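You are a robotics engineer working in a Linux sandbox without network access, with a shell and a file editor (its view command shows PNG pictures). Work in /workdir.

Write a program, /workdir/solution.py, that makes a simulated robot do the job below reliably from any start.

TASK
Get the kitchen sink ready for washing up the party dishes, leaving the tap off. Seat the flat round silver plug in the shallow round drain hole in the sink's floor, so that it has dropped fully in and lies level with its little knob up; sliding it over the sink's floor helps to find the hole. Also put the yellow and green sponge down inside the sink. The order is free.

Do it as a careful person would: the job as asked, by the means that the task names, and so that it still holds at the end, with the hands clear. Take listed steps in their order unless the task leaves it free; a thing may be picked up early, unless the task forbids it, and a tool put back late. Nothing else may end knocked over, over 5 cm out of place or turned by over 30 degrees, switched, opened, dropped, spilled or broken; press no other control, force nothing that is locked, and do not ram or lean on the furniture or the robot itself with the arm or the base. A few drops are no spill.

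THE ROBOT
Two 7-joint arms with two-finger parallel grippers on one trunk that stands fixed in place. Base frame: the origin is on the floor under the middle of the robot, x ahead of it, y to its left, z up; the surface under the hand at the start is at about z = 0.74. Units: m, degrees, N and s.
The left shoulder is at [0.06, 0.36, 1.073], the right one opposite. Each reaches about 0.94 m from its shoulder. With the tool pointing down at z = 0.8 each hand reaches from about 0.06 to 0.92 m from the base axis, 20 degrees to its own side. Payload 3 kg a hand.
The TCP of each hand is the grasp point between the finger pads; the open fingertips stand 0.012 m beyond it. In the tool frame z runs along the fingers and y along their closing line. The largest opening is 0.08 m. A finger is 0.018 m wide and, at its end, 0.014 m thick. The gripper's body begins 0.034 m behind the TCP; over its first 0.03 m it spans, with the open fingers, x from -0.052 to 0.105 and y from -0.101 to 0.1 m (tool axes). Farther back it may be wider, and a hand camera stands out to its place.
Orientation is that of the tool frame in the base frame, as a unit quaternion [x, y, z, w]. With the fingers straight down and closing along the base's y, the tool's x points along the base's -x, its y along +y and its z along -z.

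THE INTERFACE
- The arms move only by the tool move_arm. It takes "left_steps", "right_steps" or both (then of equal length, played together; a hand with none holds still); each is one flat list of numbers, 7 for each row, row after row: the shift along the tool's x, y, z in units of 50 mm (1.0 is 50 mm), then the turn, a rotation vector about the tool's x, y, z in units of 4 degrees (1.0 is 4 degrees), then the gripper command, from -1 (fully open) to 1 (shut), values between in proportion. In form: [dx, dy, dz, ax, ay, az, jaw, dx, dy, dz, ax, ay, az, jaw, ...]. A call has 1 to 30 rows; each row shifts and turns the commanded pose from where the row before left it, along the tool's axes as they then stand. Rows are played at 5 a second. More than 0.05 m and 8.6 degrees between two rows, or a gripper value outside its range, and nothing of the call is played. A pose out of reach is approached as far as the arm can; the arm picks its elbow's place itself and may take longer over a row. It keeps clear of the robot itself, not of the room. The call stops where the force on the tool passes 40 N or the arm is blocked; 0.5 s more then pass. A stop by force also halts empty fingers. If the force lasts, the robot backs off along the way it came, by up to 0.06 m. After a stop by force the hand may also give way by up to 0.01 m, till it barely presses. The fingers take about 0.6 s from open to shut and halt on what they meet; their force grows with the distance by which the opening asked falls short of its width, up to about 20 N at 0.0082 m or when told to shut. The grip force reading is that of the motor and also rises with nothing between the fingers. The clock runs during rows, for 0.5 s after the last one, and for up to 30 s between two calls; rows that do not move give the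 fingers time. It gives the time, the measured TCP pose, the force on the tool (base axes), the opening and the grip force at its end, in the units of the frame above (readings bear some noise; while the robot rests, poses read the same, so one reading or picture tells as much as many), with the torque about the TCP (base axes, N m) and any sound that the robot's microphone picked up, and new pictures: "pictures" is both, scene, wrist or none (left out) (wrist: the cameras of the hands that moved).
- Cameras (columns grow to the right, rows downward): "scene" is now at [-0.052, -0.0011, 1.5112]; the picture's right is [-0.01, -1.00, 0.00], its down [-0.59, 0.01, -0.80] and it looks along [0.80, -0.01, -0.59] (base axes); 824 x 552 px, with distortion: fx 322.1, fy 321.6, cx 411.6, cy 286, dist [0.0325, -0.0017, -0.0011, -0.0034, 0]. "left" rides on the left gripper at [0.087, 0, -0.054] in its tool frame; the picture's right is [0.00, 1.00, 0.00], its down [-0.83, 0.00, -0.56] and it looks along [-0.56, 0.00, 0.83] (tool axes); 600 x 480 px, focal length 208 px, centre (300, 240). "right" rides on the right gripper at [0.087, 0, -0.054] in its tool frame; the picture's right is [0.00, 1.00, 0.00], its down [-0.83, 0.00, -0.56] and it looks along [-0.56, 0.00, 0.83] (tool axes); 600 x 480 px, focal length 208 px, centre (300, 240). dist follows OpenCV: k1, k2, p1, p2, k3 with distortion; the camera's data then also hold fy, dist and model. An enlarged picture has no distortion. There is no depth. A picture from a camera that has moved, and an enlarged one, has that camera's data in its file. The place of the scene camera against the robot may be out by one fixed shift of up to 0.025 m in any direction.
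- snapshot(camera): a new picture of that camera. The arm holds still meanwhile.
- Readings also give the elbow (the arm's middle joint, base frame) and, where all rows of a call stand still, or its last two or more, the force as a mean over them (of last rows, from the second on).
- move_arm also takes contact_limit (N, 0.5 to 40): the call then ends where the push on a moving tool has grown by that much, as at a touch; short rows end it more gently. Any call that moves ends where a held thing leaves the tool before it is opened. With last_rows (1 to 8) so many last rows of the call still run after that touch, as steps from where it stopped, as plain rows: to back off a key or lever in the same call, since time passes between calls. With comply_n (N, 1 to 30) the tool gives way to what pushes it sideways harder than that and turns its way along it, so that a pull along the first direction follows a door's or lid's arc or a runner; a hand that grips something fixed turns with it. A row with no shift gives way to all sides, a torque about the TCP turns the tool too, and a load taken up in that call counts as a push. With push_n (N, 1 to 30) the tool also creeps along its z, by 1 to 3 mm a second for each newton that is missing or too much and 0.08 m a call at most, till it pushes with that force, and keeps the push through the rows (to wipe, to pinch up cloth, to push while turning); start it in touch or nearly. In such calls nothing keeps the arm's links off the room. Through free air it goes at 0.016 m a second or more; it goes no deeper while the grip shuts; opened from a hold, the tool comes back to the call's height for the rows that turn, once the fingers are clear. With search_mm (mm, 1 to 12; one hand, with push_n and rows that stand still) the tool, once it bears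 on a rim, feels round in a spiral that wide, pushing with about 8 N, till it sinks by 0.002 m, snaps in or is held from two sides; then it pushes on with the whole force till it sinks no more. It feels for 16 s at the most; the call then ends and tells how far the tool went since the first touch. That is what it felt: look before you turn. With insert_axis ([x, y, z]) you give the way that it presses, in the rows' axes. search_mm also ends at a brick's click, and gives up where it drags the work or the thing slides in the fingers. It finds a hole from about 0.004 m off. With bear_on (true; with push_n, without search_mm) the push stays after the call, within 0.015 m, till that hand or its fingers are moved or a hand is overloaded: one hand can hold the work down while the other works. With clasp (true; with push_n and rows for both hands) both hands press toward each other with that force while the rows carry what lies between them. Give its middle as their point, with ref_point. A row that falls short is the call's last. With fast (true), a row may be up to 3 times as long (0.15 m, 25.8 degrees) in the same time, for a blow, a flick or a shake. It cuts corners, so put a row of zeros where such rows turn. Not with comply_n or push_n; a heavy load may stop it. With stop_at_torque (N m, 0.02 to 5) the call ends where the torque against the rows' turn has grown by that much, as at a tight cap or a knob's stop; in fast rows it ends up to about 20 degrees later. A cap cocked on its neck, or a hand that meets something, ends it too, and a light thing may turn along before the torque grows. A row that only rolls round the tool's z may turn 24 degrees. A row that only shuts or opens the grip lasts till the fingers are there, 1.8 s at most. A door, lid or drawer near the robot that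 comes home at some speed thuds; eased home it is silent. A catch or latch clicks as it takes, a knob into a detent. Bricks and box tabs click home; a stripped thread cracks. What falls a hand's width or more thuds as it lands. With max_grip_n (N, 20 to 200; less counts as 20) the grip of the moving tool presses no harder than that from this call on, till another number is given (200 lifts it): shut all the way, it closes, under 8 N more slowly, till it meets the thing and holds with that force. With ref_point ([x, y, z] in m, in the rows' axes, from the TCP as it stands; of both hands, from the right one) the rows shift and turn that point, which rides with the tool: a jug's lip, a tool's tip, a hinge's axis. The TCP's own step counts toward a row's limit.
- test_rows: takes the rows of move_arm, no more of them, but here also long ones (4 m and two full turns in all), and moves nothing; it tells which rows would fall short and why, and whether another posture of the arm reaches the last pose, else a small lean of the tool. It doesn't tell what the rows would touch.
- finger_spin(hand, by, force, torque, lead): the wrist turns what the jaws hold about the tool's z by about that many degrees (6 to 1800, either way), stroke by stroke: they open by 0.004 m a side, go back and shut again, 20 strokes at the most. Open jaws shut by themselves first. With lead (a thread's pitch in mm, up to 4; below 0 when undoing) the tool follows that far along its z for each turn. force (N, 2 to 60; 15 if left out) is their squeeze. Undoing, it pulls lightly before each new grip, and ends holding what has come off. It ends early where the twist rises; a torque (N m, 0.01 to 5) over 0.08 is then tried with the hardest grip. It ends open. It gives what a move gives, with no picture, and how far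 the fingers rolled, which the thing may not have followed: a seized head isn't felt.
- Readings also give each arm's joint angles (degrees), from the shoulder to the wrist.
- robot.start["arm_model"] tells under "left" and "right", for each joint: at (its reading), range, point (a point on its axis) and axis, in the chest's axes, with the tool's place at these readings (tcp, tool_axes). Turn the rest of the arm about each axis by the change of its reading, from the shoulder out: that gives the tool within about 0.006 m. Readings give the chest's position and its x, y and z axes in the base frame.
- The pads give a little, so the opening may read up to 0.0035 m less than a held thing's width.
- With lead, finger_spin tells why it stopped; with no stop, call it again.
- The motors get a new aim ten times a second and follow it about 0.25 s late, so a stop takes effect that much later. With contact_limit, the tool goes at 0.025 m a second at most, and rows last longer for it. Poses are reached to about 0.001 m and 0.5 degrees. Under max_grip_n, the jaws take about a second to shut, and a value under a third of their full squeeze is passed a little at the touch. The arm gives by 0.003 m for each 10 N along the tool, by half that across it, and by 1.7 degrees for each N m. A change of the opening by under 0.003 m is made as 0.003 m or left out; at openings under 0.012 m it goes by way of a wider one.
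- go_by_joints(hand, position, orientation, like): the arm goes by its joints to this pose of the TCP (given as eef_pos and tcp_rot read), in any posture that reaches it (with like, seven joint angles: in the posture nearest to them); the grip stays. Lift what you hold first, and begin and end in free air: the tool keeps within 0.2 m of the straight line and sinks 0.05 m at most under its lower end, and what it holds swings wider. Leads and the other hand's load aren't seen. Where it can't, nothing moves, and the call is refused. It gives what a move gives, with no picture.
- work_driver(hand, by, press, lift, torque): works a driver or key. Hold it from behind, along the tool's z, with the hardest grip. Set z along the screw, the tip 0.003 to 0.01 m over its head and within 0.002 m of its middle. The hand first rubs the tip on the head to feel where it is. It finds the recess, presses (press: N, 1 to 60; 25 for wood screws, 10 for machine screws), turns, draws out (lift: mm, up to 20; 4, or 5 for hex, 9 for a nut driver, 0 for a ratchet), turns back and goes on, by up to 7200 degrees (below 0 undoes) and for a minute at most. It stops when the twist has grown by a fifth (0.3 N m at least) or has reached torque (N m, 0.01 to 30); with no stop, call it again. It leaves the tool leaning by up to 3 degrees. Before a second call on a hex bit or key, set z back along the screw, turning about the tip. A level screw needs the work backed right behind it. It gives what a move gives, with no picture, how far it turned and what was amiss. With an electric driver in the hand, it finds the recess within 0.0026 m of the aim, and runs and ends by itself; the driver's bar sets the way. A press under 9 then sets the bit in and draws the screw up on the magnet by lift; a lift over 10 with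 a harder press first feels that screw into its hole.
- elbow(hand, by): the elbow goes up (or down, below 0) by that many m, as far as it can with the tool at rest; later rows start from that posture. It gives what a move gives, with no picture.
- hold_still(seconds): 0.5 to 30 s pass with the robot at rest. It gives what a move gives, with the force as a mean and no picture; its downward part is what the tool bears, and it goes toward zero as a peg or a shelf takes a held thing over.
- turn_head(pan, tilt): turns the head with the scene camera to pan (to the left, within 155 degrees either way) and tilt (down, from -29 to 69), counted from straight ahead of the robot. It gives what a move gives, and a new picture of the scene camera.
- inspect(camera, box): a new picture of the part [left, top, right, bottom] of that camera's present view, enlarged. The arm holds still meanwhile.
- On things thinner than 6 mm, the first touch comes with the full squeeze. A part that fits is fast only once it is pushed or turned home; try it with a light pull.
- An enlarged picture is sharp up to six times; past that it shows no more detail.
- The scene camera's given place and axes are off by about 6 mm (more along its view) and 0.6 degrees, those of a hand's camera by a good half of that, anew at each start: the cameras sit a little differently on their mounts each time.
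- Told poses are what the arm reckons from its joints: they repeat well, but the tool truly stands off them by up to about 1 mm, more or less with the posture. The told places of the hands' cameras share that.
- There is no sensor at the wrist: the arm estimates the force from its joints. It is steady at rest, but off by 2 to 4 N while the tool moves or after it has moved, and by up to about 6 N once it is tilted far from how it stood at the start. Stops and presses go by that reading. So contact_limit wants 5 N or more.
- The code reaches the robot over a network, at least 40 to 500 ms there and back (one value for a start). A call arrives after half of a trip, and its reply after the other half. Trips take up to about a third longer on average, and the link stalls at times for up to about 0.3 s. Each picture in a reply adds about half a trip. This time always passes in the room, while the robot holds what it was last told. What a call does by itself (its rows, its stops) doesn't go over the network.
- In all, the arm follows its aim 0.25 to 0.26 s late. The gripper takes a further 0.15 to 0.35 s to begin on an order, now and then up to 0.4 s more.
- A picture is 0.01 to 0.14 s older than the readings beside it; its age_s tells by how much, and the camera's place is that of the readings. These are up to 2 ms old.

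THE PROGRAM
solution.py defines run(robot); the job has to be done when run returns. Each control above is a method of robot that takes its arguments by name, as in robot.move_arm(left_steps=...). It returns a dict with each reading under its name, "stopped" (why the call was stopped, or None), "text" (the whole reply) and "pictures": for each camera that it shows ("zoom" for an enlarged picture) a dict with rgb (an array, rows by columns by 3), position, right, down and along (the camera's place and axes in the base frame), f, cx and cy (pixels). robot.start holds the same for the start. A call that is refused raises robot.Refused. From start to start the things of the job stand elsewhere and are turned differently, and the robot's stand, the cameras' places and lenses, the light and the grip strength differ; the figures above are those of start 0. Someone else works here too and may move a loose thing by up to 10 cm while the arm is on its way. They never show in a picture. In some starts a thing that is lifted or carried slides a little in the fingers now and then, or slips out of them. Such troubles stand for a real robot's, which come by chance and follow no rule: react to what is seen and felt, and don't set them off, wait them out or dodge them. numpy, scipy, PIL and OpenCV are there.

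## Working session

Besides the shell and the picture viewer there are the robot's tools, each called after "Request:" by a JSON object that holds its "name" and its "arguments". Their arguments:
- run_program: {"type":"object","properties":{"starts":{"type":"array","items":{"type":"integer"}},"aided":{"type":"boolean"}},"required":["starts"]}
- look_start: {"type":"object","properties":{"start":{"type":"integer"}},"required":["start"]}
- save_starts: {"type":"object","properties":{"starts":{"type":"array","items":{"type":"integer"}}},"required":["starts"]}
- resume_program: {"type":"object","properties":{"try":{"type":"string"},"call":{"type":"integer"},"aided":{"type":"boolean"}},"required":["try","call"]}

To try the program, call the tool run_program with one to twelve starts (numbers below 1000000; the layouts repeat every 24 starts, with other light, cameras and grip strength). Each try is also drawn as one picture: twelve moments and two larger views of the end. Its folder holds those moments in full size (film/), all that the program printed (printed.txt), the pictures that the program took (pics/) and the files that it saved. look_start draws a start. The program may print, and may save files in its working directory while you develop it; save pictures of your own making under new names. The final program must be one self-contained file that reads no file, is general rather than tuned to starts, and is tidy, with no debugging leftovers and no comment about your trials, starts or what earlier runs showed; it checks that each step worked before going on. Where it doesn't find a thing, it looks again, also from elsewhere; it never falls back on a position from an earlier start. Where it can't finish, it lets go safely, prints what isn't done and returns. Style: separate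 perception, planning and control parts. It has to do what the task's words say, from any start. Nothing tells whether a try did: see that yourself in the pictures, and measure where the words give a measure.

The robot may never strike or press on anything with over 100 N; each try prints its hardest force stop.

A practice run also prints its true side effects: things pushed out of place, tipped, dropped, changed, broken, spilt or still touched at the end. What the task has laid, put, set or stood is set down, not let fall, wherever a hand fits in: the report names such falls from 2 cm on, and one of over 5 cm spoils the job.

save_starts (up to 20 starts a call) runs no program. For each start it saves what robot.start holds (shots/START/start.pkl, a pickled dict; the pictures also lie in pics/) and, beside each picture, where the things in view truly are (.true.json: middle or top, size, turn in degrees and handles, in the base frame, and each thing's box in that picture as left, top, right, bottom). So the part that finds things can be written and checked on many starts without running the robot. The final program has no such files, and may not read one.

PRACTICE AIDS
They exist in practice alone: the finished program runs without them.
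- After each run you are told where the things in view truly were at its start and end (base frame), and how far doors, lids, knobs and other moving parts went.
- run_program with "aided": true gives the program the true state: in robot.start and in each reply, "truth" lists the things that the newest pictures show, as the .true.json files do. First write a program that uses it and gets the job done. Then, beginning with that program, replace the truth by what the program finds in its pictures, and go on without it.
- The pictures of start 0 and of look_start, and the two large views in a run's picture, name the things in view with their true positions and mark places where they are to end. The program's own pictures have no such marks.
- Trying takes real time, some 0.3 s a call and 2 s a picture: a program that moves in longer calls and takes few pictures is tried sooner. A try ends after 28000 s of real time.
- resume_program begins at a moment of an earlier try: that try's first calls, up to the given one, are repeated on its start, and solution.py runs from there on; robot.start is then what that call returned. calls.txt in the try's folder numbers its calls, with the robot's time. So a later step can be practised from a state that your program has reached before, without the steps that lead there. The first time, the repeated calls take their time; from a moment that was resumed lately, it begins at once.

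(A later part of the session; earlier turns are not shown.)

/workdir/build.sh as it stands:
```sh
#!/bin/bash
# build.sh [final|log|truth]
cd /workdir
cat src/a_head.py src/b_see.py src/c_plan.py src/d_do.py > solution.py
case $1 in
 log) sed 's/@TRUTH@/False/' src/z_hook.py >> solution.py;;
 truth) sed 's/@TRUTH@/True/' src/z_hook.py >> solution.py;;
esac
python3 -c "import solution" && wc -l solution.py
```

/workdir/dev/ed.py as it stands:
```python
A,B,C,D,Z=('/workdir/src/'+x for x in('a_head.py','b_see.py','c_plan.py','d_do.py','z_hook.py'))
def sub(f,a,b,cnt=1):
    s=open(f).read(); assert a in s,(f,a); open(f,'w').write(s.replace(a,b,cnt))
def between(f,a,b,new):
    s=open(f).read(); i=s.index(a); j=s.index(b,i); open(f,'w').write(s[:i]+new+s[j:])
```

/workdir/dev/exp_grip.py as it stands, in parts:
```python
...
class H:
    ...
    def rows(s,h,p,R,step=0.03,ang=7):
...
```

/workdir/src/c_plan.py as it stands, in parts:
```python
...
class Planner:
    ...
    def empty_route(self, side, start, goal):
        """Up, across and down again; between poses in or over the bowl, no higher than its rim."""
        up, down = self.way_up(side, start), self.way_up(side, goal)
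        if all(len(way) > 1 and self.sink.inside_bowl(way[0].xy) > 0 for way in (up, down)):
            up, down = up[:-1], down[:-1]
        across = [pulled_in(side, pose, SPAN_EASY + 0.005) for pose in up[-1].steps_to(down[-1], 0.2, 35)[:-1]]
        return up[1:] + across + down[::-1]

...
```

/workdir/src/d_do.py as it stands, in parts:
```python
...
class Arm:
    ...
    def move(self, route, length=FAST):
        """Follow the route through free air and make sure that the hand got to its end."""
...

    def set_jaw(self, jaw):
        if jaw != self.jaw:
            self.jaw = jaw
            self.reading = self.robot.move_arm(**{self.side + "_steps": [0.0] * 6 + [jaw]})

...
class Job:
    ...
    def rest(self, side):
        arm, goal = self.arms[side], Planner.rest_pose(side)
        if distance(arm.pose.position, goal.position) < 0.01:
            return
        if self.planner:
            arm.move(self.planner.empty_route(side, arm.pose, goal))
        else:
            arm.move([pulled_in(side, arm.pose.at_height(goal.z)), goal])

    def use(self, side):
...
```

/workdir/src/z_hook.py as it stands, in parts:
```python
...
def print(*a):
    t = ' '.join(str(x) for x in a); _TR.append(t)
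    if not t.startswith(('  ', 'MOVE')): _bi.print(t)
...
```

```bash
cd /workdir && ls dev runs | head -80; for d in runs/00[1-6]*; do echo == $d; head -c 900 $d/printed.txt; echo; done 2>/dev/null | cut -c1-200 | head -90
```

```text
dev:
base.py
col.py
ed.py
exp_grip.py
forcedrag.py
lay.py
logs.py
mont.py
summ.py
t1.py
t10.py
t11.py
t12.py
t2.py
t3.py
t4.py
t5.py
t6.py
t7.py
t8.py
t9.py

runs:
003_start1
004_start1
004_start2
005_start5
006_start13
007_start13
008_start13
009_start18
010_start6
011_start0
012_start0
012_start1
013_start13
013_start18
013_start22
013_start7
014_start100
014_start101
014_start104
014_start105
014_start106
014_start107
014_start119
014_start18
015_start18
016_start66
016_start69
017_start48
017_start57
017_start66
018_start31
018_start57
018_start90
019_start200
019_start201
019_start202
019_start203
019_start204
019_start205
019_start206
019_start207
019_start208
019_start209
019_start210
019_start211
020_start0
021_start212
021_start213
021_start214
021_start215
021_start216
021_start217
021_start218
021_start219
021_start220
021_start221
== runs/003_start1
<class 'list'>
 go [0.4  0.45 1.25] t 3.4 [0.3992, 0.4501, 1.2508] [0.001, 1.0, -0.002, 0.002] F [-0.8, -0.2, -0.8] w 0.0801 0.0 q [12.4, -39.2, -18.4, 126.3, -11.3, 91.2, -2.4] None
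 go [0.597 0.01  1.05 ] t 6.8 [0.5981, 0.0107, 1.0506] [0.001, 1.0, -0.001, 0.0] F [-1.2, -1.7, -1.8] w 0.0801 0.1 q [20.4, 20.1, 16.4, 95.3, -6.2, 65.6, 38.5] None
time: 6.8
left_eef_pos: [0.3993, 0.4497, 1.2507]
left_tcp_rot: [0.0, 1.0, 0.0, 0.001]
left_force: [-0.7, 0.8, -0.6]
left_ft_torque: [-0.05, -0.1, -0.13]
left_gripper_width: 0.0801
left_finger_force: 0.0
left_joint angles: [12.4, -39.1, -18.3, 126.3, -11.4, 91.2, -2.3]
left_elbow: [-0.0701, 0.4149, 1.368]
right_eef_pos: [0.5981, 0.0107, 1.0506]
right_tcp_rot: [0.001, 1.0, -0.001, 0.0]
right_force: [-1.2, -1.7, -1.8]
right_ft_torque: [0.28, -0.17, -0.1]
right_gripper_width: 0.0801
right_finger_force: 0.1
right_joint angles: [20.4, 20.1, 16.4, 95.3,
== runs/004_start1
 go [0.4  0.45 1.25] t 3.4 [0.3996, 0.4498, 1.2507] [0.001, 1.0, -0.002, 0.002] F [-0.8, -0.1, -1.0] w 0.0801 0.0 q [12.4, -39.2, -18.4, 126.3, -11.3, 91.2, -2.4] None
 go [0.597 0.01  1.   ] t 7.0 [0.597, 0.0099, 1.0004] [0.001, 1.0, -0.001, 0.0] F [-0.3, -1.5, 0.6] w 0.0801 0.1 q [20.8, 22.4, 15.7, 99.5, -7.0, 59.1, 39.0] None
PLUG {'name': 'plug', 'centre': [0.597, 0.01, 0.923], 'size': [0.068, 0.068, 0.027], 'yaw': -18.0, 'tilt': 0, 'foot_top_z': [0.91, 0.937], 'handles': [[0.597, 0.01, 0.932]]}
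 go [0.597 0.01  0.96 ] t 8.2 [0.5961, 0.0101, 0.9596] [0.001, 1.0, 0.0, 0.0] F [-0.6, -1.4, 0.1] w 0.0801 0.1 q [21.1, 25.1, 15.1, 101.9, -7.9, 54.1, 39.6] None
 go [0.597 0.01  0.933] t 10.1 [0.5977, 0.0105, 0.9337] [0.0, 1.0, 0.0, 0.0] F [0.8, -1.2, 1.5] w 0.0801 0.1 q [21.5, 27.3, 14.7, 102.5, -8.6, 51.3, 40.0] None
grip 1 t 12.1 [0.5978, 0.0105, 0.9336] [0.0, 1.0, -0.001, 0.0] F [1.1, -0
== runs/004_start2
 go [0.4  0.45 1.25] t 3.0 [0.3993, 0.4499, 1.2501] [0.0, 1.0, -0.001, 0.001] F [0.5, -1.8, -1.1] w 0.0799 0.1 q [6.5, -38.1, -14.5, 126.6, -8.8, 90.6, -5.1] None
 go [ 0.522 -0.03   1.   ] t 5.8 [0.5224, -0.0291, 0.9995] [0.001, 1.0, -0.002, -0.002] F [-0.7, -0.6, -0.5] w 0.0799 0.0 q [13.5, 8.8, 22.7, 119.2, -4.3, 53.0, 38.7] None
PLUG {'name': 'plug', 'centre': [0.522, -0.03, 0.923], 'size': [0.068, 0.068, 0.027], 'yaw': -133.0, 'tilt': 0, 'foot_top_z': [0.91, 0.937], 'handles': [[0.522, -0.03, 0.932]]}
 go [ 0.522 -0.03   0.96 ] t 7.0 [0.5215, -0.03, 0.9603] [-0.003, 1.0, 0.003, 0.003] F [0.3, -0.6, 0.0] w 0.0799 0.1 q [13.8, 11.7, 22.2, 122.1, -6.0, 46.7, 39.3] None
 go [ 0.522 -0.03   0.933] t 8.9 [0.5226, -0.0298, 0.9327] [0.001, 1.0, -0.001, -0.002] F [-0.9, 0.2, 0.2] w 0.0799 0.1 q [14.4, 14.9, 21.5, 122.2, -7.7, 44.4, 40.9] None
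grip 1 t 10.5 [0.5226, -0.03, 0.9327] [0.001, 1.0
== runs/005_start5
 go [0.4  0.45 1.25] t 3.0 [0.4001, 0.4499, 1.2499] [0.0, 1.0, -0.001, 0.001] F [1.5, -0.9, 1.3] w 0.08 0.1 
 go [0.659 0.056 1.   ] t 6.5 [0.6591, 0.0556, 0.9995] [0.0, 1.0, -0.001, -0.001] F [0.9, -0.8, 0.1] w 0.08 0.2 
   PLUG ([0.659, 0.056, 0.923], 0, [0.91, 0.937], [[0.659, 0.056, 0.932]], [0.068, 0.068, 0.027])
 go [0.659 0.056 0.96 ] t 7.5 [0.6589, 0.0554, 0.9593] [-0.001, 1.0, -0.001, -0.001] F [-0.3, 0.3, -0.6] w 0.08 0.1 
 go [0.659 0.056 0.93 ] t 9.4 [0.6595, 0.0555, 0.9289] [-0.001, 1.0, 0.0, -0.001] F [0.8, 0.4, 0.6] w 0.08 0.0 
grip 1 t 11.0 [0.6595, 0.0554, 0.9289] [-0.001, 1.0, 0.0, -0.001] F [0.7, 0.5, 0.6] w 0.0 26.4 
 go [0.659 0.056 0.96 ] t 12.4 [0.6591, 0.0555, 0.9594] [-0.001, 1.0, 0.0, -0.001] F [-0.4, 1.6, -2.6] w 0.0 26.2 
 go [ 0.793 -0.34   0.96 ] t 15.8 [0.7933, -0.3408, 0.9594] [-0.001, 1.0, 0.001, -0.002] F [0.1, 0.3, -0.3] w 0.0 26.0 
 go [ 0.823 -0.34   
== runs/006_start13
 go [0.4  0.45 1.25] t 3.0 [0.3998, 0.4498, 1.2504] [0.0, 1.0, -0.001, 0.001] F [2.1, 0.1, 1.5] w 0.08 0.0 
 go [0.695 0.055 0.98 ] t 6.6 [0.695, 0.0545, 0.981] [0.001, 1.0, 0.0, -0.001] F [-1.3, 0.7, 0.6] w 0.08 0.1 
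 go [0.695 0.055 0.93 ] t 8.3 [0.6952, 0.0553, 0.9307] [0.0, 1.0, 0.001, 0.0] F [2.3, 1.0, -0.3] w 0.08 0.1 
   PLUG ([0.695, 0.055, 0.923], 0, [0.91, 0.937], [[0.695, 0.055, 0.932]], [0.068, 0.068, 0.027])
grip 1 t 9.9 [0.6952, 0.0552, 0.9302] [0.0, 1.0, 0.001, -0.001] F [2.3, 0.4, 0.4] w 0.02 38.2 
 go [0.695 0.055 0.96 ] t 11.2 [0.6953, 0.0548, 0.9597] [0.0, 1.0, 0.0, -0.001] F [-0.8, -0.2, -1.8] w 0.02 38.3 
 go [ 0.793 -0.34   0.96 ] t 14.6 [0.7936, -0.3395, 0.9596] [0.0, 1.0, 0.001, -0.001] F [-0.6, -0.5, -0.7] w 0.02 37.8 
 go [ 0.823 -0.34   0.78 ] t 16.8 [0.824, -0.3396, 0.7803] [0.0, 1.0, 0.001, 0.0] F [-0.1, 0.7, -1.8] w 0.02 37.8 
   PLUG ([0.824, -0.339, 0.774]
```

```bash
cd /workdir && for d in runs/006_start13 runs/007_start13 runs/008_start13; do echo == $d; cut -c1-170 $d/printed.txt | sed -n '6,60p'; done | head -150
```

```text
== runs/006_start13
 go [0.695 0.055 0.96 ] t 11.2 [0.6953, 0.0548, 0.9597] [0.0, 1.0, 0.0, -0.001] F [-0.8, -0.2, -1.8] w 0.02 38.3 
 go [ 0.793 -0.34   0.96 ] t 14.6 [0.7936, -0.3395, 0.9596] [0.0, 1.0, 0.001, -0.001] F [-0.6, -0.5, -0.7] w 0.02 37.8 
 go [ 0.823 -0.34   0.78 ] t 16.8 [0.824, -0.3396, 0.7803] [0.0, 1.0, 0.001, 0.0] F [-0.1, 0.7, -1.8] w 0.02 37.8 
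   PLUG ([0.824, -0.339, 0.774], 0, [0.76, 0.787], [[0.824, -0.339, 0.783]], [0.068, 0.068, 0.027])
offset 0 0
 go [ 0.823 -0.34   0.775] t 17.7 [0.8239, -0.3396, 0.7755] [0.0, 1.0, 0.001, 0.0] F [1.1, -0.3, -1.6] w 0.02 37.7 
 go [ 0.823 -0.34   0.745] t 19.8 [0.8237, -0.3398, 0.7602] [0.0, 1.0, 0.001, 0.0] F [0.1, -1.1, 0.9] w 0.02 37.7 stopped in row 8 (right hand): the force on the tool cha
   PLUG ([0.824, -0.339, 0.754], 0, [0.74, 0.767], [[0.824, -0.339, 0.763]], [0.068, 0.068, 0.027])
 go [ 0.8237 -0.3398  0.775 ] t 20.7 [0.8233, -0.3397, 0.7738] [0.0, 1.0, 0.001, -0.001] F [-0.8, -0.5, -3.0] w 0.02 38.0 
offset 0 0.075
 go [ 0.823 -0.265  0.775] t 22.0 [0.8225, -0.2653, 0.7743] [0.001, 1.0, 0.0, -0.001] F [0.4, -1.3, -0.5] w 0.02 37.8 
 go [ 0.823 -0.265  0.745] t 24.1 [0.823, -0.2647, 0.7601] [0.0, 1.0, 0.001, 0.0] F [0.5, -0.3, -0.9] w 0.02 37.5 stopped in row 7 (right hand): the force on the tool cha
   PLUG ([0.823, -0.265, 0.754], 0, [0.74, 0.767], [[0.823, -0.265, 0.763]], [0.068, 0.068, 0.027])
 go [ 0.823  -0.2647  0.775 ] t 25.0 [0.8224, -0.2648, 0.7748] [0.0, 1.0, 0.001, -0.001] F [-0.8, 0.0, -0.6] w 0.02 37.8 
offset 0 0.002
 go [ 0.823 -0.338  0.775] t 26.2 [0.8229, -0.3382, 0.7752] [0.0, 1.0, -0.001, 0.0] F [1.2, 0.8, -0.3] w 0.02 38.4 
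 go [ 0.823 -0.338  0.745] t 28.5 [0.8233, -0.3383, 0.7602] [0.0, 1.0, -0.001, 0.0] F [1.4, 0.1, -1.9] w 0.02 37.5 stopped in row 9 (right hand): the force on the tool ch
   PLUG ([0.823, -0.338, 0.754], 0, [0.74, 0.767], [[0.823, -0.338, 0.763]], [0.068, 0.068, 0.027])
 go [ 0.8233 -0.3383  0.775 ] t 29.4 [0.8229, -0.3383, 0.7739] [0.0, 1.0, -0.001, -0.001] F [1.1, -0.4, -1.6] w 0.02 37.7 
offset 0 0.004
 go [ 0.823 -0.336  0.775] t 30.3 [0.823, -0.3357, 0.7747] [0.0, 1.0, -0.001, 0.0] F [0.7, -0.1, -0.2] w 0.02 38.1 
 go [ 0.823 -0.336  0.745] t 32.5 [0.8231, -0.3359, 0.7599] [0.0, 1.0, -0.001, 0.0] F [0.5, -0.2, 0.1] w 0.02 38.3 stopped in row 7 (right hand): the force on the tool ch
   PLUG ([0.823, -0.336, 0.754], 0, [0.74, 0.767], [[0.823, -0.336, 0.763]], [0.068, 0.068, 0.027])
 go [ 0.8231 -0.3359  0.775 ] t 33.3 [0.8227, -0.3357, 0.7756] [0.0, 1.0, -0.001, 0.0] F [0.4, -0.9, -1.1] w 0.02 38.2 
offset 0 0.007
 go [ 0.823 -0.333  0.775] t 34.2 [0.8221, -0.3333, 0.7755] [0.0, 1.0, -0.001, 0.0] F [0.7, -0.9, -1.9] w 0.02 38.0 
 go [ 0.823 -0.333  0.745] t 36.3 [0.8227, -0.3334, 0.7601] [0.0, 1.0, -0.001, 0.0] F [1.4, -1.4, -0.9] w 0.02 37.8 stopped in row 8 (right hand): the force on the tool c
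   PLUG ([0.823, -0.333, 0.754], 0, [0.74, 0.767], [[0.823, -0.333, 0.763]], [0.068, 0.068, 0.027])
 go [ 0.8227 -0.3334  0.775 ] t 37.2 [0.8223, -0.3333, 0.7746] [0.0, 1.0, -0.001, -0.001] F [-0.2, -1.1, -0.9] w 0.02 37.8 
offset 0.003 0
 go [ 0.826 -0.34   0.775] t 38.0 [0.8261, -0.3399, 0.7747] [0.0, 1.0, -0.001, 0.0] F [0.8, 0.3, -1.7] w 0.02 37.6 
 go [ 0.826 -0.34   0.745] t 40.1 [0.8258, -0.3397, 0.7602] [0.0, 1.0, -0.001, 0.0] F [-0.6, -0.9, 0.1] w 0.02 38.2 stopped in row 7 (right hand): the force on the tool c
   PLUG ([0.826, -0.339, 0.754], 0, [0.74, 0.767], [[0.826, -0.339, 0.763]], [0.068, 0.068, 0.027])
 go [ 0.8258 -0.3397  0.775 ] t 41.1 [0.8252, -0.3396, 0.7735] [0.0, 1.0, 0.003, -0.001] F [1.1, -0.8, -0.9] w 0.02 38.4 
offset -0.003 0
 go [ 0.82  -0.34   0.775] t 41.9 [0.8197, -0.3399, 0.7742] [0.0, 1.0, 0.003, 0.0] F [0.9, 0.0, -1.9] w 0.02 38.0 
 go [ 0.82  -0.34   0.745] t 44.2 [0.8206, -0.3397, 0.7602] [0.0, 1.0, 0.003, 0.0] F [-0.3, -0.2, -0.7] w 0.0197 38.3 stopped in row 8 (right hand): the force on the tool
   PLUG ([0.82, -0.339, 0.754], 0, [0.74, 0.767], [[0.82, -0.339, 0.763]], [0.068, 0.068, 0.027])
 go [ 0.8206 -0.3397  0.775 ] t 45.2 [0.8197, -0.3395, 0.774] [0.0, 1.0, -0.001, -0.001] F [-0.9, 0.3, 0.1] w 0.0197 38.2 
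offset 0 -0.003
 go [ 0.823 -0.343  0.775] t 46.0 [0.8224, -0.3429, 0.7747] [0.0, 1.0, -0.001, -0.001] F [0.4, -1.0, -1.7] w 0.0197 37.9 
 go [ 0.823 -0.343  0.745] t 48.2 [0.8227, -0.3431, 0.7602] [0.0, 1.0, -0.001, -0.001] F [-0.6, -0.6, -0.1] w 0.0197 38.0 stopped in row 7 (right hand): the force on the 
   PLUG ([0.823, -0.343, 0.754], 0, [0.74, 0.767], [[0.823, -0.343, 0.763]], [0.068, 0.068, 0.027])
 go [ 0.8227 -0.3431  0.775 ] t 49.1 [0.822, -0.3427, 0.7746] [0.0, 1.0, -0.001, -0.001] F [-0.1, 0.0, -2.6] w 0.0197 37.9 
 go [ 0.823 -0.34   0.775] t 49.9 [0.8226, -0.3393, 0.7747] [0.0, 1.0, -0.002, -0.001] F [0.7, -0.8, -2.7] w 0.0197 37.9 
 go [ 0.823 -0.34   0.745] t 52.1 [0.8231, -0.3396, 0.7601] [0.0, 1.0, -0.001, -0.001] F [0.7, -0.4, -0.6] w 0.0197 37.8 stopped in row 8 (right hand): the force on the t
push t 53.7 [0.8236, -0.3396, 0.7599] [0.0, 1.0, 0.0, 0.001] F [-3.6, -1.0, 8.1] w 0.0197 37.9 
   TEXT []
grip -1 t 56.0 [0.8236, -0.3395, 0.76] [-0.001, 1.0, 0.0, 0.001] F [0.7, 0.1, -0.7] w 0.08 0.1 
   PLUG ([0.824, -0.34, 0.753], 0, [0.74, 0.767], [[0.824, -0.34, 0.762]], [0.068, 0.068, 0.027])
 go [ 0.823 -0.34   0.82 ] t 58.4 [0.8219, -0.3407, 0.8157] [-0.001, 1.0, 0.0, 0.001] F [0.5, 0.0, -1.3] w 0.08 0.0 
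   PLUG ([0.824, -0.34, 0.753], 0, [0.74, 0.767], [[0.824, -0.34, 0.762]], [0.068, 0.068, 0.027])
== runs/007_start13
offset 0 0.03 [0.0001 0.0298 0.0201] [0.2, 0.2, -0.2] 0.02
offset 0 0.045 [0.0008 0.0454 0.02  ] [0.3, 0.0, -1.4] 0.02
offset 0 0.06 [-0.001   0.0605  0.0201] [-0.9, 0.2, 0.4] 0.0197
offset 0 0.07 [0.0004 0.0696 0.0203] [0.4, -1.2, -0.3] 0.0197
offset 0 0.08 [0.0003 0.0798 0.02  ] [0.1, 0.3, -0.3] 0.0197
offset 0 0.09 [-0.0002  0.0897  0.02  ] [0.0, -0.7, -0.5] 0.0197
offset 0 0.1 [-0.0005  0.1001  0.02  ] [-1.0, 0.5, -0.9] 0.0197
offset 0 -0.009 [ 0.0008 -0.009   0.0203] [0.6, -1.0, -0.9] 0.0197
offset 0 -0.012 [ 0.0001 -0.012   0.0202] [0.6, 0.0, -1.3] 0.0197
offset 0 -0.02 [-0.0001 -0.02    0.02  ] [-1.7, -1.0, -1.0] 0.0197
offset 0.006 0 [ 0.0057 -0.0001  0.0204] [0.7, -2.0, 0.5] 0.0197
offset 0.009 0 [ 0.0091 -0.0001  0.02  ] [-0.1, -0.9, 0.1] 0.0197
offset 0.012 0 [0.0125 0.0004 0.0201] [0.6, -0.3, 1.0] 0.0197
offset 0.02 0 [ 0.0198 -0.0001  0.02  ] [0.2, -1.3, -0.1] 0.0197
offset -0.006 0 [-0.0065 -0.0002  0.0199] [1.2, -0.5, 1.2] 0.0197
offset -0.009 0 [-0.0086  0.0002  0.0202] [0.2, -0.7, 0.1] 0.0197
offset -0.012 0 [-0.012  -0.0001  0.0201] [-0.2, 0.4, -0.2] 0.0197
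offset -0.02 0 [-0.0202 -0.0001  0.0201] [-0.1, -0.4, 0.1] 0.0197
   PLUG ([0.823, -0.245, 0.753], 0, [0.74, 0.767], [[0.823, -0.245, 0.762]], [0.068, 0.068, 0.027])
offset 0 0 [0.0001 0.0001 0.0116] [0.7, -0.3, 0.6] 0.0
offset -0.01 0 [-0.0094 -0.0001  0.0115] [0.0, -0.7, 0.6] 0.0
offset -0.02 0 [-0.0202  0.0001  0.0116] [-0.3, 0.1, 0.8] 0.0
offset -0.025 0 [-0.0252 -0.0002  0.0118] [-0.1, -0.3, 1.1] 0.0
offset -0.03 0 [-0.0298  0.0003  0.0117] [0.0, -1.5, -0.3] 0.0
offset -0.035 0 [-0.0348 -0.0004  0.0115] [-0.2, -0.5, 0.8] 0.0
offset -0.04 0 [-0.0401  0.0005  0.0117] [0.9, -0.1, 0.4] 0.0
offset -0.05 0 [-0.0495 -0.0003  0.0115] [0.0, 0.5, 2.0] 0.0099
offset -0.06 0 [-0.06   -0.0003  0.0117] [0.4, -1.6, 0.7] 0.0
== runs/008_start13
 go [ 0.823 -0.34   0.775] t 37.9 [0.8217, -0.3434, 0.7695] [0.0, 1.0, -0.003, -0.001] F [1.0, -0.2, -2.3] w 0.0197 38.1 
 go [ 0.823 -0.34   0.745] t 39.7 [0.8222, -0.3431, 0.7602] [0.0, 1.0, -0.003, 0.0] F [0.2, -1.0, -0.7] w 0.0197 37.4 stopped in row 6 (right hand): the force on the tool
push t 42.4 [0.8252, -0.3429, 0.7593] [0.001, 1.0, -0.003, 0.008] F [-11.6, -1.1, 28.1] w 0.0197 38.1 
   TEXT []
   PLUG ([0.825, -0.343, 0.753], 0, [0.74, 0.767], [[0.825, -0.343, 0.762]], [0.068, 0.068, 0.027])
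 go [ 0.823 -0.34   0.78 ] t 43.2 [0.8199, -0.3396, 0.7618] [0.001, 1.0, -0.002, -0.007] F [0.7, -1.4, -0.6] w 0.0197 38.3 
 go [ 0.803 -0.34   0.98 ] t 45.3 [0.8033, -0.3406, 0.9617] [0.001, 1.0, -0.002, -0.008] F [0.1, 0.3, -1.7] w 0.0197 38.1 
 go [ 0.62 -0.1   1.  ] t 48.1 [0.6205, -0.1016, 0.9856] [-0.003, 1.0, -0.002, -0.01] F [0.5, -0.7, -1.4] w 0.0197 37.5 
 go [ 0.62 -0.1   1.15] t 49.8 [0.6233, -0.1013, 1.1353] [-0.003, 1.0, -0.002, -0.01] F [1.3, -0.9, -2.5] w 0.0197 38.2 
 go [ 0.62 -0.    1.2 ] t 54.0 [0.6242, -0.0017, 1.1852] [-0.538, 0.545, 0.459, 0.45] F [2.1, -0.2, -1.0] w 0.0197 38.6 
 go [0.62 0.22 1.2 ] t 57.9 [0.6199, 0.219, 1.2006] [0.58, 0.578, -0.407, 0.406] F [-3.5, 0.4, 1.1] w 0.08 0.1 
   PLUG ([0.624, 0.006, 1.184], 79, [1.138, 1.231], [[0.624, -0.003, 1.186]], [0.068, 0.068, 0.027])
   PLUG ([0.624, 0.005, 1.184], 79, [1.137, 1.231], [[0.624, -0.004, 1.186]], [0.068, 0.068, 0.027])
```

```bash
cd /workdir && cat > solution.py <<'E'
def run(robot):
    r=robot.start
    print(r['right_eef_pos'], r['right_elbow'], r['right_joint angles'])
    for by in (0.03,0.3,0.3,0.01):
        try:
            r=robot.elbow(hand='right',by=by)
            print(by, r['time'], r['right_eef_pos'], r['right_tcp_rot'], r['right_elbow'], r['right_joint angles'], r['stopped'])
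            print('   ', [l for l in r['text'].split('\n') if not l.startswith(('left','right','time','chest','head'))])
        except robot.Refused as e: print(by,'refused',e)
    r=robot.move_arm(right_steps=[0,0,-0.2,0,0,0,-1]*3)
    print(r['time'], r['right_eef_pos'], r['right_tcp_rot'], r['right_elbow'])
E
```

```text
(no output)
```

Request:
{"name": "resume_program", "arguments": {"try": "021_start220", "call": 140}}

```text
start 220: the program ran to its end; ended at 352 s after 5 calls; force stops 0; side effects: none; picture: runs/022_start220/film.png
truly, at the start (base frame, m): plug middle [0.822, 0.079, 0.923], turned 109.0 degrees; kitchen sink plug hole top [0.823, -0.29, 0.74], turned -90.0 degrees; sponge middle [0.767, 0.3, 0.926]; sink bowl inside top [0.793, -0.29, 0.74], turned -90.0 degrees; induction plate heat dial middle [0.577, 0.46, 0.947], turned to 210.0 degrees (shut 210.0, open 0.0); saucepan lid middle [0.773, 0.54, 1.09], turned -150.0 degrees; saucepan middle [0.701, 0.498, 1.024], turned -150.0 degrees; tap spout middle [0.989, -0.357, 1.182], turned to 60.0 degrees (shut 0.0, open 60.0); induction plate middle [0.753, 0.54, 0.942], turned -90.0 degrees
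truly, at the end (base frame, m): plug middle [0.823, -0.289, 0.753], turned 101.0 degrees; kitchen sink plug hole top [0.823, -0.29, 0.74], turned -90.0 degrees; sponge middle [0.79, -0.421, 0.756]; sink bowl inside top [0.793, -0.29, 0.74], turned -90.0 degrees; tap lever middle [1.028, -0.35, 0.982], turned to 0.0 degrees (shut 0.0, open 40.0); tap spout middle [0.989, -0.357, 1.182], turned to 60.0 degrees (shut 0.0, open 60.0); induction plate heat dial middle [0.577, 0.46, 0.947], turned to 210.0 degrees (shut 210.0, open 0.0); measuring jug middle [0.965, -0.66, 0.982], turned 0.0 degrees
truly, parts that move: induction plate heat dial turns from 210 (shut) to 0 (open) degrees: 210 at the start, 210 to 210 on the way, 210 at the end; tap spout turns from 0 (shut) to 60 (open) degrees: 60 at the start, 60 to 60 on the way, 60 at the end; tap lever turns from 0 (shut) to 40 (open) degrees: 0 at the start, 0 to 0 on the way, 0 at the end; top left drawer slides from 0 (shut) to 475 (open) mm: 0 at the start, 0 to 0 on the way, 0 at the end; second left drawer slides from 0 (shut) to 475 (open) mm: 0 at the start, 0 to 0 on the way, 0 at the end; right sink cupboard door turns from 0 (shut) to 94 (open) degrees: 0 at the start, 0 to 0 on the way, 0 at the end
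[0.7614, -0.2889, 0.9998] [0.2949, -0.1779, 1.208] [-126.5, -61.6, 102.5, 80.5, 60.1, 83.8, -28.2]
0.03 345.5 [0.7613, -0.289, 0.9991] [-0.052, 0.999, 0.003, 0.002] [0.2909, -0.1991, 1.239] [-129.6, -52.6, 113.4, 81.6, 48.7, 77.0, -24.3] None
    []
0.3 347.7 [0.7615, -0.2887, 0.9993] [-0.052, 0.999, 0.002, 0.002] [0.2899, -0.2899, 1.2939] [-154.8, -33.8, 155.0, 84.2, 15.2, 65.1, -8.5] None
    []
0.3 348.9 [0.7615, -0.2886, 0.9992] [-0.052, 0.999, 0.003, 0.002] [0.2899, -0.2899, 1.2939] [-154.8, -33.8, 154.9, 84.2, 15.4, 65.1, -8.6] None
    []
0.01 350.2 [0.7615, -0.2886, 0.9992] [-0.052, 0.999, 0.003, 0.002] [0.2899, -0.2899, 1.2939] [-154.8, -33.8, 154.9, 84.2, 15.4, 65.1, -8.6] None
    []
351.8 [0.7616, -0.2891, 1.0293] [-0.052, 0.999, 0.003, 0.002] [0.285, -0.285, 1.298]
```

```bash
cd /workdir && cat > solution.py <<'E'
def run(robot):
    r=robot.start
    print(r['right_eef_pos'], r['right_elbow'], r['right_joint angles'])
    print(r['left_eef_pos'], r['left_elbow'], r['left_joint angles'])
    for hand,pos,like in (('right',[0.36,-0.42,1.27],[4.4, -0.8, 1.9, 103.8, 0.0, 77.0, 6.3]),('right',[0.36,-0.42,1.27],[4.4, -0.8, 1.9, 103.8, 0.0, 77.0, 6.3]),('left',[0.36,0.42,1.27],[10.5, 9.6, 4.7, 97.1, -0.8, 73.4, 15.4])):
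        try:
            r=robot.go_by_joints(hand=hand,position=pos,orientation=[0,1,0,0],like=like)
            print(r['time'], r[hand+'_eef_pos'], r[hand+'_tcp_rot'], r[hand+'_elbow'], r[hand+'_joint angles'], r['stopped'])
            print('   ', [l for l in r['text'].split('\n') if not l.startswith(('left','right','time','chest','head'))])
        except robot.Refused as e: print('refused',e)
    r=robot.move_arm(right_steps=[0,0,-0.2,0,0,0,-1]*3)
    print(r['time'], r['right_eef_pos'], r['right_tcp_rot'], r['right_elbow'])
E
```

```text
(no output)
```

Request:
{"name": "resume_program", "arguments": {"try": "021_start220", "call": 145}}

```text
start 220: the program ran to its end; ended at 361 s after 4 calls; force stops 0; side effects: none; picture: runs/023_start220/film.png
truly, at the start (base frame, m): plug middle [0.822, 0.079, 0.923], turned 109.0 degrees; kitchen sink plug hole top [0.823, -0.29, 0.74], turned -90.0 degrees; sponge middle [0.767, 0.3, 0.926]; sink bowl inside top [0.793, -0.29, 0.74], turned -90.0 degrees; induction plate heat dial middle [0.577, 0.46, 0.947], turned to 210.0 degrees (shut 210.0, open 0.0); saucepan lid middle [0.773, 0.54, 1.09], turned -150.0 degrees; saucepan middle [0.701, 0.498, 1.024], turned -150.0 degrees; tap spout middle [0.989, -0.357, 1.182], turned to 60.0 degrees (shut 0.0, open 60.0); induction plate middle [0.753, 0.54, 0.942], turned -90.0 degrees
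truly, at the end (base frame, m): plug middle [0.823, -0.289, 0.753], turned 101.0 degrees; kitchen sink plug hole top [0.823, -0.29, 0.74], turned -90.0 degrees; sponge middle [0.79, -0.421, 0.756]; sink bowl inside top [0.793, -0.29, 0.74], turned -90.0 degrees; induction plate heat dial middle [0.577, 0.46, 0.947], turned to 210.0 degrees (shut 210.0, open 0.0)
truly, parts that move: induction plate heat dial turns from 210 (shut) to 0 (open) degrees: 210 at the start, 210 to 210 on the way, 210 at the end; tap spout turns from 0 (shut) to 60 (open) degrees: 60 at the start, 60 to 60 on the way, 60 at the end; tap lever turns from 0 (shut) to 40 (open) degrees: 0 at the start, 0 to 0 on the way, 0 at the end
[0.3602, -0.4198, 1.2703] [0.0539, -0.1149, 1.289] [-78.0, -60.4, 32.7, 125.3, 29.8, 108.3, -50.6]
[0.3602, 0.4198, 1.2699] [-0.098, 0.4279, 1.3513] [15.8, -45.6, -16.1, 127.3, -11.2, 97.5, 2.7]
355.8 [0.3598, -0.4198, 1.2699] [0.001, 1.0, 0.002, -0.001] [-0.0941, -0.3311, 1.36] [-10.7, -43.3, -0.4, 128.0, -0.1, 95.4, -11.0] None
    []
356.9 [0.3598, -0.4198, 1.2699] [0.001, 1.0, 0.002, 0.0] [-0.0941, -0.3311, 1.36] [-10.8, -43.3, -0.4, 128.0, -0.1, 95.4, -11.0] None
    []
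358.9 [0.3602, 0.4201, 1.2703] [0.001, 1.0, 0.0, -0.001] [-0.094, 0.3321, 1.3602] [-10.7, -43.2, -0.4, 127.9, -0.3, 95.4, -11.1] None
    []
360.4 [0.3599, -0.4201, 1.3002] [0.001, 1.0, 0.002, 0.0] [-0.0851, -0.3329, 1.364]
```

```bash
cd /workdir && python3 - <<'E'
import sys; sys.path.insert(0,'dev')
from ed import *
sub(D,'''    def set_jaw(self, jaw):
''','''    def straighten(self):
        """Long moves swing the elbow aside; this brings it back up. The hand needs free air all round."""
        position, rotation = self.aim
        with suppress(self.robot.Refused):
            self.reading = self.robot.go_by_joints(
                hand=self.side, position=position.tolist(), orientation=rotation.as_quat().tolist(),
                like=self.robot.start[self.side + "_joint angles"])
            self.aim = self.measured

    def set_jaw(self, jaw):
''')
sub(D,'''            arm.move(self.planner.empty_route(side, arm.pose, goal))
        else:
''','''            arm.move(self.planner.empty_route(side, arm.pose, goal))
            arm.straighten()
        else:
''')
E
./build.sh log
cat > dev/swivel.py <<'E'
import re,glob,sys
import numpy as np
for d in sys.argv[1:]:
    try: t=open(d+'/trace.txt').read()
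    except: continue
    out={'l':[], 'r':[]}
    for m in re.finditer(r'#(\d+) t([\d.]+) ([lr]) rows.*?-> (\[.*?\]).*? E (\[.*?\])',t):
        out[m[3]].append((eval(m[4]),eval(m[5])))
    s=d
    for h,v in out.items():
        if len(v)<3: continue
        sh=np.array([0.06,0.36 if h=='l' else -0.36,1.073])
        angs=[]
        for p,e in v:
            w=np.array(p)+[0,0,0.207]; a=(w-sh); a/=np.linalg.norm(a)
            e=np.array(e)-sh; e-= (e@a)*a
            up=np.array([0,0,1.])-a[2]*a; up/=np.linalg.norm(up); left=np.cross(up,a)
            angs.append(np.degrees(np.arctan2(e@left,e@up)))
        s+=f' | {h} {min(angs):.0f}..{max(angs):.0f} lowest elbow {min(e[2] for p,e in v):.2f}'
    print(s)
E
```

```text
1294 solution.py
```

Request:
{"name": "run_program", "arguments": {"starts": [316,297,312,319,305,296]}}

```text
start 316: the program ran to its end; ended at 248 s after 111 calls; force stops 0; side effects: none; picture: runs/024_start316/film.png
truly, at the start (base frame, m): plug middle [0.822, 0.079, 0.923], turned 109.0 degrees; kitchen sink plug hole top [0.823, -0.29, 0.74], turned -90.0 degrees; sponge middle [0.767, 0.3, 0.926]; sink bowl inside top [0.793, -0.29, 0.74], turned -90.0 degrees; induction plate heat dial middle [0.577, 0.46, 0.947], turned to 210.0 degrees (shut 210.0, open 0.0); dish cloth middle [0.958, 0.21, 0.913], its own corners [[0.882, 0.287, 0.911], [0.881, 0.28, 0.913], [0.885, 0.281, 0.914], [0.889, 0.284, 0.916]], 27% lying open; saucepan lid middle [0.773, 0.54, 1.09], turned -150.0 degrees; saucepan middle [0.701, 0.498, 1.024], turned -150.0 degrees; induction plate middle [0.753, 0.54, 0.942], turned -90.0 degrees
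truly, at the end (base frame, m): plug middle [0.823, -0.292, 0.753], turned 108.0 degrees; kitchen sink plug hole top [0.823, -0.29, 0.74], turned -90.0 degrees; sponge middle [0.796, -0.42, 0.756]; sink bowl inside top [0.793, -0.29, 0.74], turned -90.0 degrees; induction plate heat dial middle [0.577, 0.46, 0.947], turned to 210.0 degrees (shut 210.0, open 0.0)
truly, parts that move: induction plate heat dial turns from 210 (shut) to 0 (open) degrees: 210 at the start, 210 to 210 on the way, 210 at the end; tap lever turns from 0 (shut) to 40 (open) degrees: 0 at the start, 0 to 0 on the way, 0 at the end; tap spout turns from 0 (shut) to 60 (open) degrees: 60 at the start, 60 to 60 on the way, 60 at the end; top left drawer slides from 0 (shut) to 475 (open) mm: 0 at the start, 0 to 0 on the way, 0 at the end; second left drawer slides from 0 (shut) to 475 (open) mm: 0 at the start, 0 to 0 on the way, 0 at the end; right sink cupboard door turns from 0 (shut) to 94 (open) degrees: 0 at the start, 0 to 0 on the way, 0 at the end
The plug is seated in the drain and the sponge lies in the sink.

start 297: the program ran to its end; ended at 283 s after 116 calls; force stops 0; side effects: none; picture: runs/024_start297/film.png
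truly, at the start (base frame, m): plug middle [0.835, 0.157, 0.923], turned -105.0 degrees; kitchen sink plug hole top [0.823, -0.29, 0.74], turned -90.0 degrees; sponge middle [0.551, 0.288, 0.926]; sink bowl inside top [0.793, -0.29, 0.74], turned -90.0 degrees; induction plate heat dial middle [0.577, 0.46, 0.947], turned to 210.0 degrees (shut 210.0, open 0.0); saucepan middle [0.701, 0.498, 1.024], turned -150.0 degrees; saucepan lid middle [0.773, 0.54, 1.09], turned -150.0 degrees; dish cloth middle [0.958, 0.21, 0.913], its own corners [[0.882, 0.287, 0.911], [0.881, 0.28, 0.913], [0.885, 0.281, 0.914], [0.889, 0.284, 0.916]], 27% lying open; induction plate middle [0.753, 0.54, 0.942], turned -90.0 degrees; top left drawer middle [0.725, 0.403, 0.778], slid to 0.0 (shut 0.0, open 0.475)
truly, at the end (base frame, m): plug middle [0.824, -0.289, 0.753], turned -109.0 degrees; kitchen sink plug hole top [0.823, -0.29, 0.74], turned -90.0 degrees; sponge middle [0.796, -0.423, 0.756]; sink bowl inside top [0.793, -0.29, 0.74], turned -90.0 degrees; induction plate heat dial middle [0.577, 0.46, 0.947], turned to 210.0 degrees (shut 210.0, open 0.0)
truly, parts that move: induction plate heat dial turns from 210 (shut) to 0 (open) degrees: 210 at the start, 210 to 210 on the way, 210 at the end; top left drawer slides from 0 (shut) to 475 (open) mm: 0 at the start, 0 to 0 on the way, 0 at the end; tap lever turns from 0 (shut) to 40 (open) degrees: 0 at the start, 0 to 0 on the way, 0 at the end; tap spout turns from 0 (shut) to 60 (open) degrees: 60 at the start, 60 to 60 on the way, 60 at the end; second left drawer slides from 0 (shut) to 475 (open) mm: 0 at the start, 0 to 0 on the way, 0 at the end; right sink cupboard door turns from 0 (shut) to 94 (open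) degrees: 0 at the start, 0 to 0 on the way, 0 at the end
Trying the plug again: it slipped out of the fingers.
Trying the plug again: it is no longer where it was seen.
The plug is seated in the drain and the sponge lies in the sink.

start 312: the program ran to its end; ended at 182 s after 91 calls; force stops 0; side effects: none; picture: runs/024_start312/film.png
truly, at the start (base frame, m): plug middle [0.815, 0.141, 0.923], turned 96.0 degrees; kitchen sink plug hole top [0.823, -0.29, 0.74], turned -90.0 degrees; sponge middle [0.682, 0.1, 0.926]; sink bowl inside top [0.793, -0.29, 0.74], turned -90.0 degrees; induction plate heat dial middle [0.577, 0.46, 0.947], turned to 210.0 degrees (shut 210.0, open 0.0)
truly, at the end (base frame, m): plug middle [0.825, -0.29, 0.753], turned 94.0 degrees; kitchen sink plug hole top [0.823, -0.29, 0.74], turned -90.0 degrees; sponge middle [0.798, -0.429, 0.756]; sink bowl inside top [0.793, -0.29, 0.74], turned -90.0 degrees; induction plate heat dial middle [0.577, 0.46, 0.947], turned to 210.0 degrees (shut 210.0, open 0.0)
truly, parts that move: induction plate heat dial turns from 210 (shut) to 0 (open) degrees: 210 at the start, 210 to 210 on the way, 210 at the end; tap lever turns from 0 (shut) to 40 (open) degrees: 0 at the start, 0 to 0 on the way, 0 at the end; tap spout turns from 0 (shut) to 60 (open) degrees: 60 at the start, 60 to 60 on the way, 60 at the end; top left drawer slides from 0 (shut) to 475 (open) mm: 0 at the start, 0 to 0 on the way, 0 at the end; second left drawer slides from 0 (shut) to 475 (open) mm: 0 at the start, 0 to 0 on the way, 0 at the end; right sink cupboard door turns from 0 (shut) to 94 (open) degrees: 0 at the start, 0 to 0 on the way, 0 at the end
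The plug is seated in the drain and the sponge lies in the sink.

start 319: the program ran to its end; ended at 155 s after 81 calls; force stops 0; side effects: none; picture: runs/024_start319/film.png
truly, at the start (base frame, m): plug middle [0.458, 0.489, 0.923], turned -148.0 degrees; kitchen sink plug hole top [0.822, 0.342, 0.74], turned -45.0 degrees; sponge middle [0.3, 0.499, 0.926]; sink bowl inside top [0.801, 0.32, 0.74], turned -45.0 degrees; dish cloth middle [0.564, 0.791, 0.913], its own corners [[0.456, 0.791, 0.911], [0.46, 0.786, 0.913], [0.463, 0.789, 0.914], [0.463, 0.794, 0.916]], 27% lying open
truly, at the end (base frame, m): plug middle [0.823, 0.342, 0.753], turned -150.0 degrees; kitchen sink plug hole top [0.822, 0.342, 0.74], turned -45.0 degrees; sponge middle [0.707, 0.376, 0.756]; sink bowl inside top [0.801, 0.32, 0.74], turned -45.0 degrees
truly, parts that move: tap lever turns from 0 (shut) to 40 (open) degrees: 0 at the start, 0 to 0 on the way, 0 at the end; tap spout turns from 0 (shut) to 60 (open) degrees: 60 at the start, 60 to 60 on the way, 60 at the end; induction plate heat dial turns from 210 (shut) to 0 (open) degrees: 210 at the start, 210 to 210 on the way, 210 at the end; top left drawer slides from 0 (shut) to 475 (open) mm: 0 at the start, 0 to 0 on the way, 0 at the end; second left drawer slides from 0 (shut) to 475 (open) mm: 0 at the start, 0 to 0 on the way, 0 at the end; left sink cupboard door turns from 0 (shut) to 94 (open) degrees: 0 at the start, 0 to 0 on the way, 0 at the end
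The plug is seated in the drain and the sponge lies in the sink.

start 305: the program ran to its end; ended at 284 s after 166 calls; force stops 0; side effects: none; picture: runs/024_start305/film.png
truly, at the start (base frame, m): plug middle [0.758, 0.111, 0.923], turned 57.0 degrees; kitchen sink plug hole top [0.823, -0.34, 0.74], turned -90.0 degrees; sponge middle [0.61, 0.13, 0.926]; sink bowl inside top [0.793, -0.34, 0.74], turned -90.0 degrees; induction plate heat dial middle [0.577, 0.41, 0.947], turned to 210.0 degrees (shut 210.0, open 0.0); saucepan middle [0.701, 0.448, 1.024], turned -150.0 degrees; saucepan lid middle [0.773, 0.49, 1.09], turned -150.0 degrees; induction plate middle [0.753, 0.49, 0.942], turned -90.0 degrees; top left drawer middle [0.725, 0.353, 0.778], slid to 0.0 (shut 0.0, open 0.475)
truly, at the end (base frame, m): plug middle [0.82, -0.276, 0.757], turned -55.0 degrees; kitchen sink plug hole top [0.823, -0.34, 0.74], turned -90.0 degrees; sponge middle [0.796, -0.474, 0.756]; sink bowl inside top [0.793, -0.34, 0.74], turned -90.0 degrees; induction plate heat dial middle [0.577, 0.41, 0.947], turned to 210.0 degrees (shut 210.0, open 0.0)
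truly, parts that move: induction plate heat dial turns from 210 (shut) to 0 (open) degrees: 210 at the start, 210 to 210 on the way, 210 at the end; top left drawer slides from 0 (shut) to 475 (open) mm: 0 at the start, 0 to 0 on the way, 0 at the end; tap lever turns from 0 (shut) to 40 (open) degrees: 0 at the start, 0 to 0 on the way, 0 at the end; tap spout turns from 0 (shut) to 60 (open) degrees: 60 at the start, 60 to 60 on the way, 60 at the end; second left drawer slides from 0 (shut) to 475 (open) mm: 0 at the start, 0 to 0 on the way, 0 at the end; right sink cupboard door turns from 0 (shut) to 94 (open) degrees: 0 at the start, 0 to 0 on the way, 0 at the end
Trying the plug again: it is no longer where it was seen.
Trying the plug again: it slipped out of the fingers.
The plug is nowhere to be seen.
The plug is nowhere to be seen.
Not done: the plug is not seated in the drain.

start 296: the program ran to its end; ended at 210 s after 117 calls; force stops 0; side effects: none; picture: runs/024_start296/film.png
truly, at the start (base frame, m): plug middle [0.784, 0.097, 0.923], turned -108.0 degrees; kitchen sink plug hole top [0.823, -0.39, 0.74], turned -90.0 degrees; sponge middle [0.614, 0.119, 0.926]; sink bowl inside top [0.793, -0.39, 0.74], turned -90.0 degrees; induction plate heat dial middle [0.577, 0.36, 0.947], turned to 210.0 degrees (shut 210.0, open 0.0); saucepan middle [0.701, 0.398, 1.024], turned -150.0 degrees; saucepan lid middle [0.773, 0.44, 1.09], turned -150.0 degrees; induction plate middle [0.753, 0.44, 0.942], turned -90.0 degrees; top left drawer middle [0.725, 0.303, 0.778], slid to 0.0 (shut 0.0, open 0.475); dish cloth middle [0.958, 0.11, 0.913], its own corners [[0.882, 0.187, 0.911], [0.881, 0.18, 0.913], [0.885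, 0.181, 0.914], [0.889, 0.184, 0.916]], 27% lying open
truly, at the end (base frame, m): plug middle [0.825, -0.39, 0.753], turned -107.0 degrees; kitchen sink plug hole top [0.823, -0.39, 0.74], turned -90.0 degrees; sponge middle [0.757, -0.495, 0.756]; sink bowl inside top [0.793, -0.39, 0.74], turned -90.0 degrees; induction plate heat dial middle [0.577, 0.36, 0.947], turned to 210.0 degrees (shut 210.0, open 0.0)
truly, parts that move: induction plate heat dial turns from 210 (shut) to 0 (open) degrees: 210 at the start, 210 to 210 on the way, 210 at the end; top left drawer slides from 0 (shut) to 475 (open) mm: 0 at the start, 0 to 0 on the way, 0 at the end; tap lever turns from 0 (shut) to 40 (open) degrees: 0 at the start, 0 to 0 on the way, 0 at the end; tap spout turns from 0 (shut) to 60 (open) degrees: 60 at the start, 60 to 60 on the way, 60 at the end; second left drawer slides from 0 (shut) to 475 (open) mm: 0 at the start, 0 to 0 on the way, 0 at the end; right sink cupboard door turns from 0 (shut) to 94 (open) degrees: 0 at the start, 0 to 0 on the way, 0 at the end
The plug is seated in the drain and the sponge lies in the sink.
```

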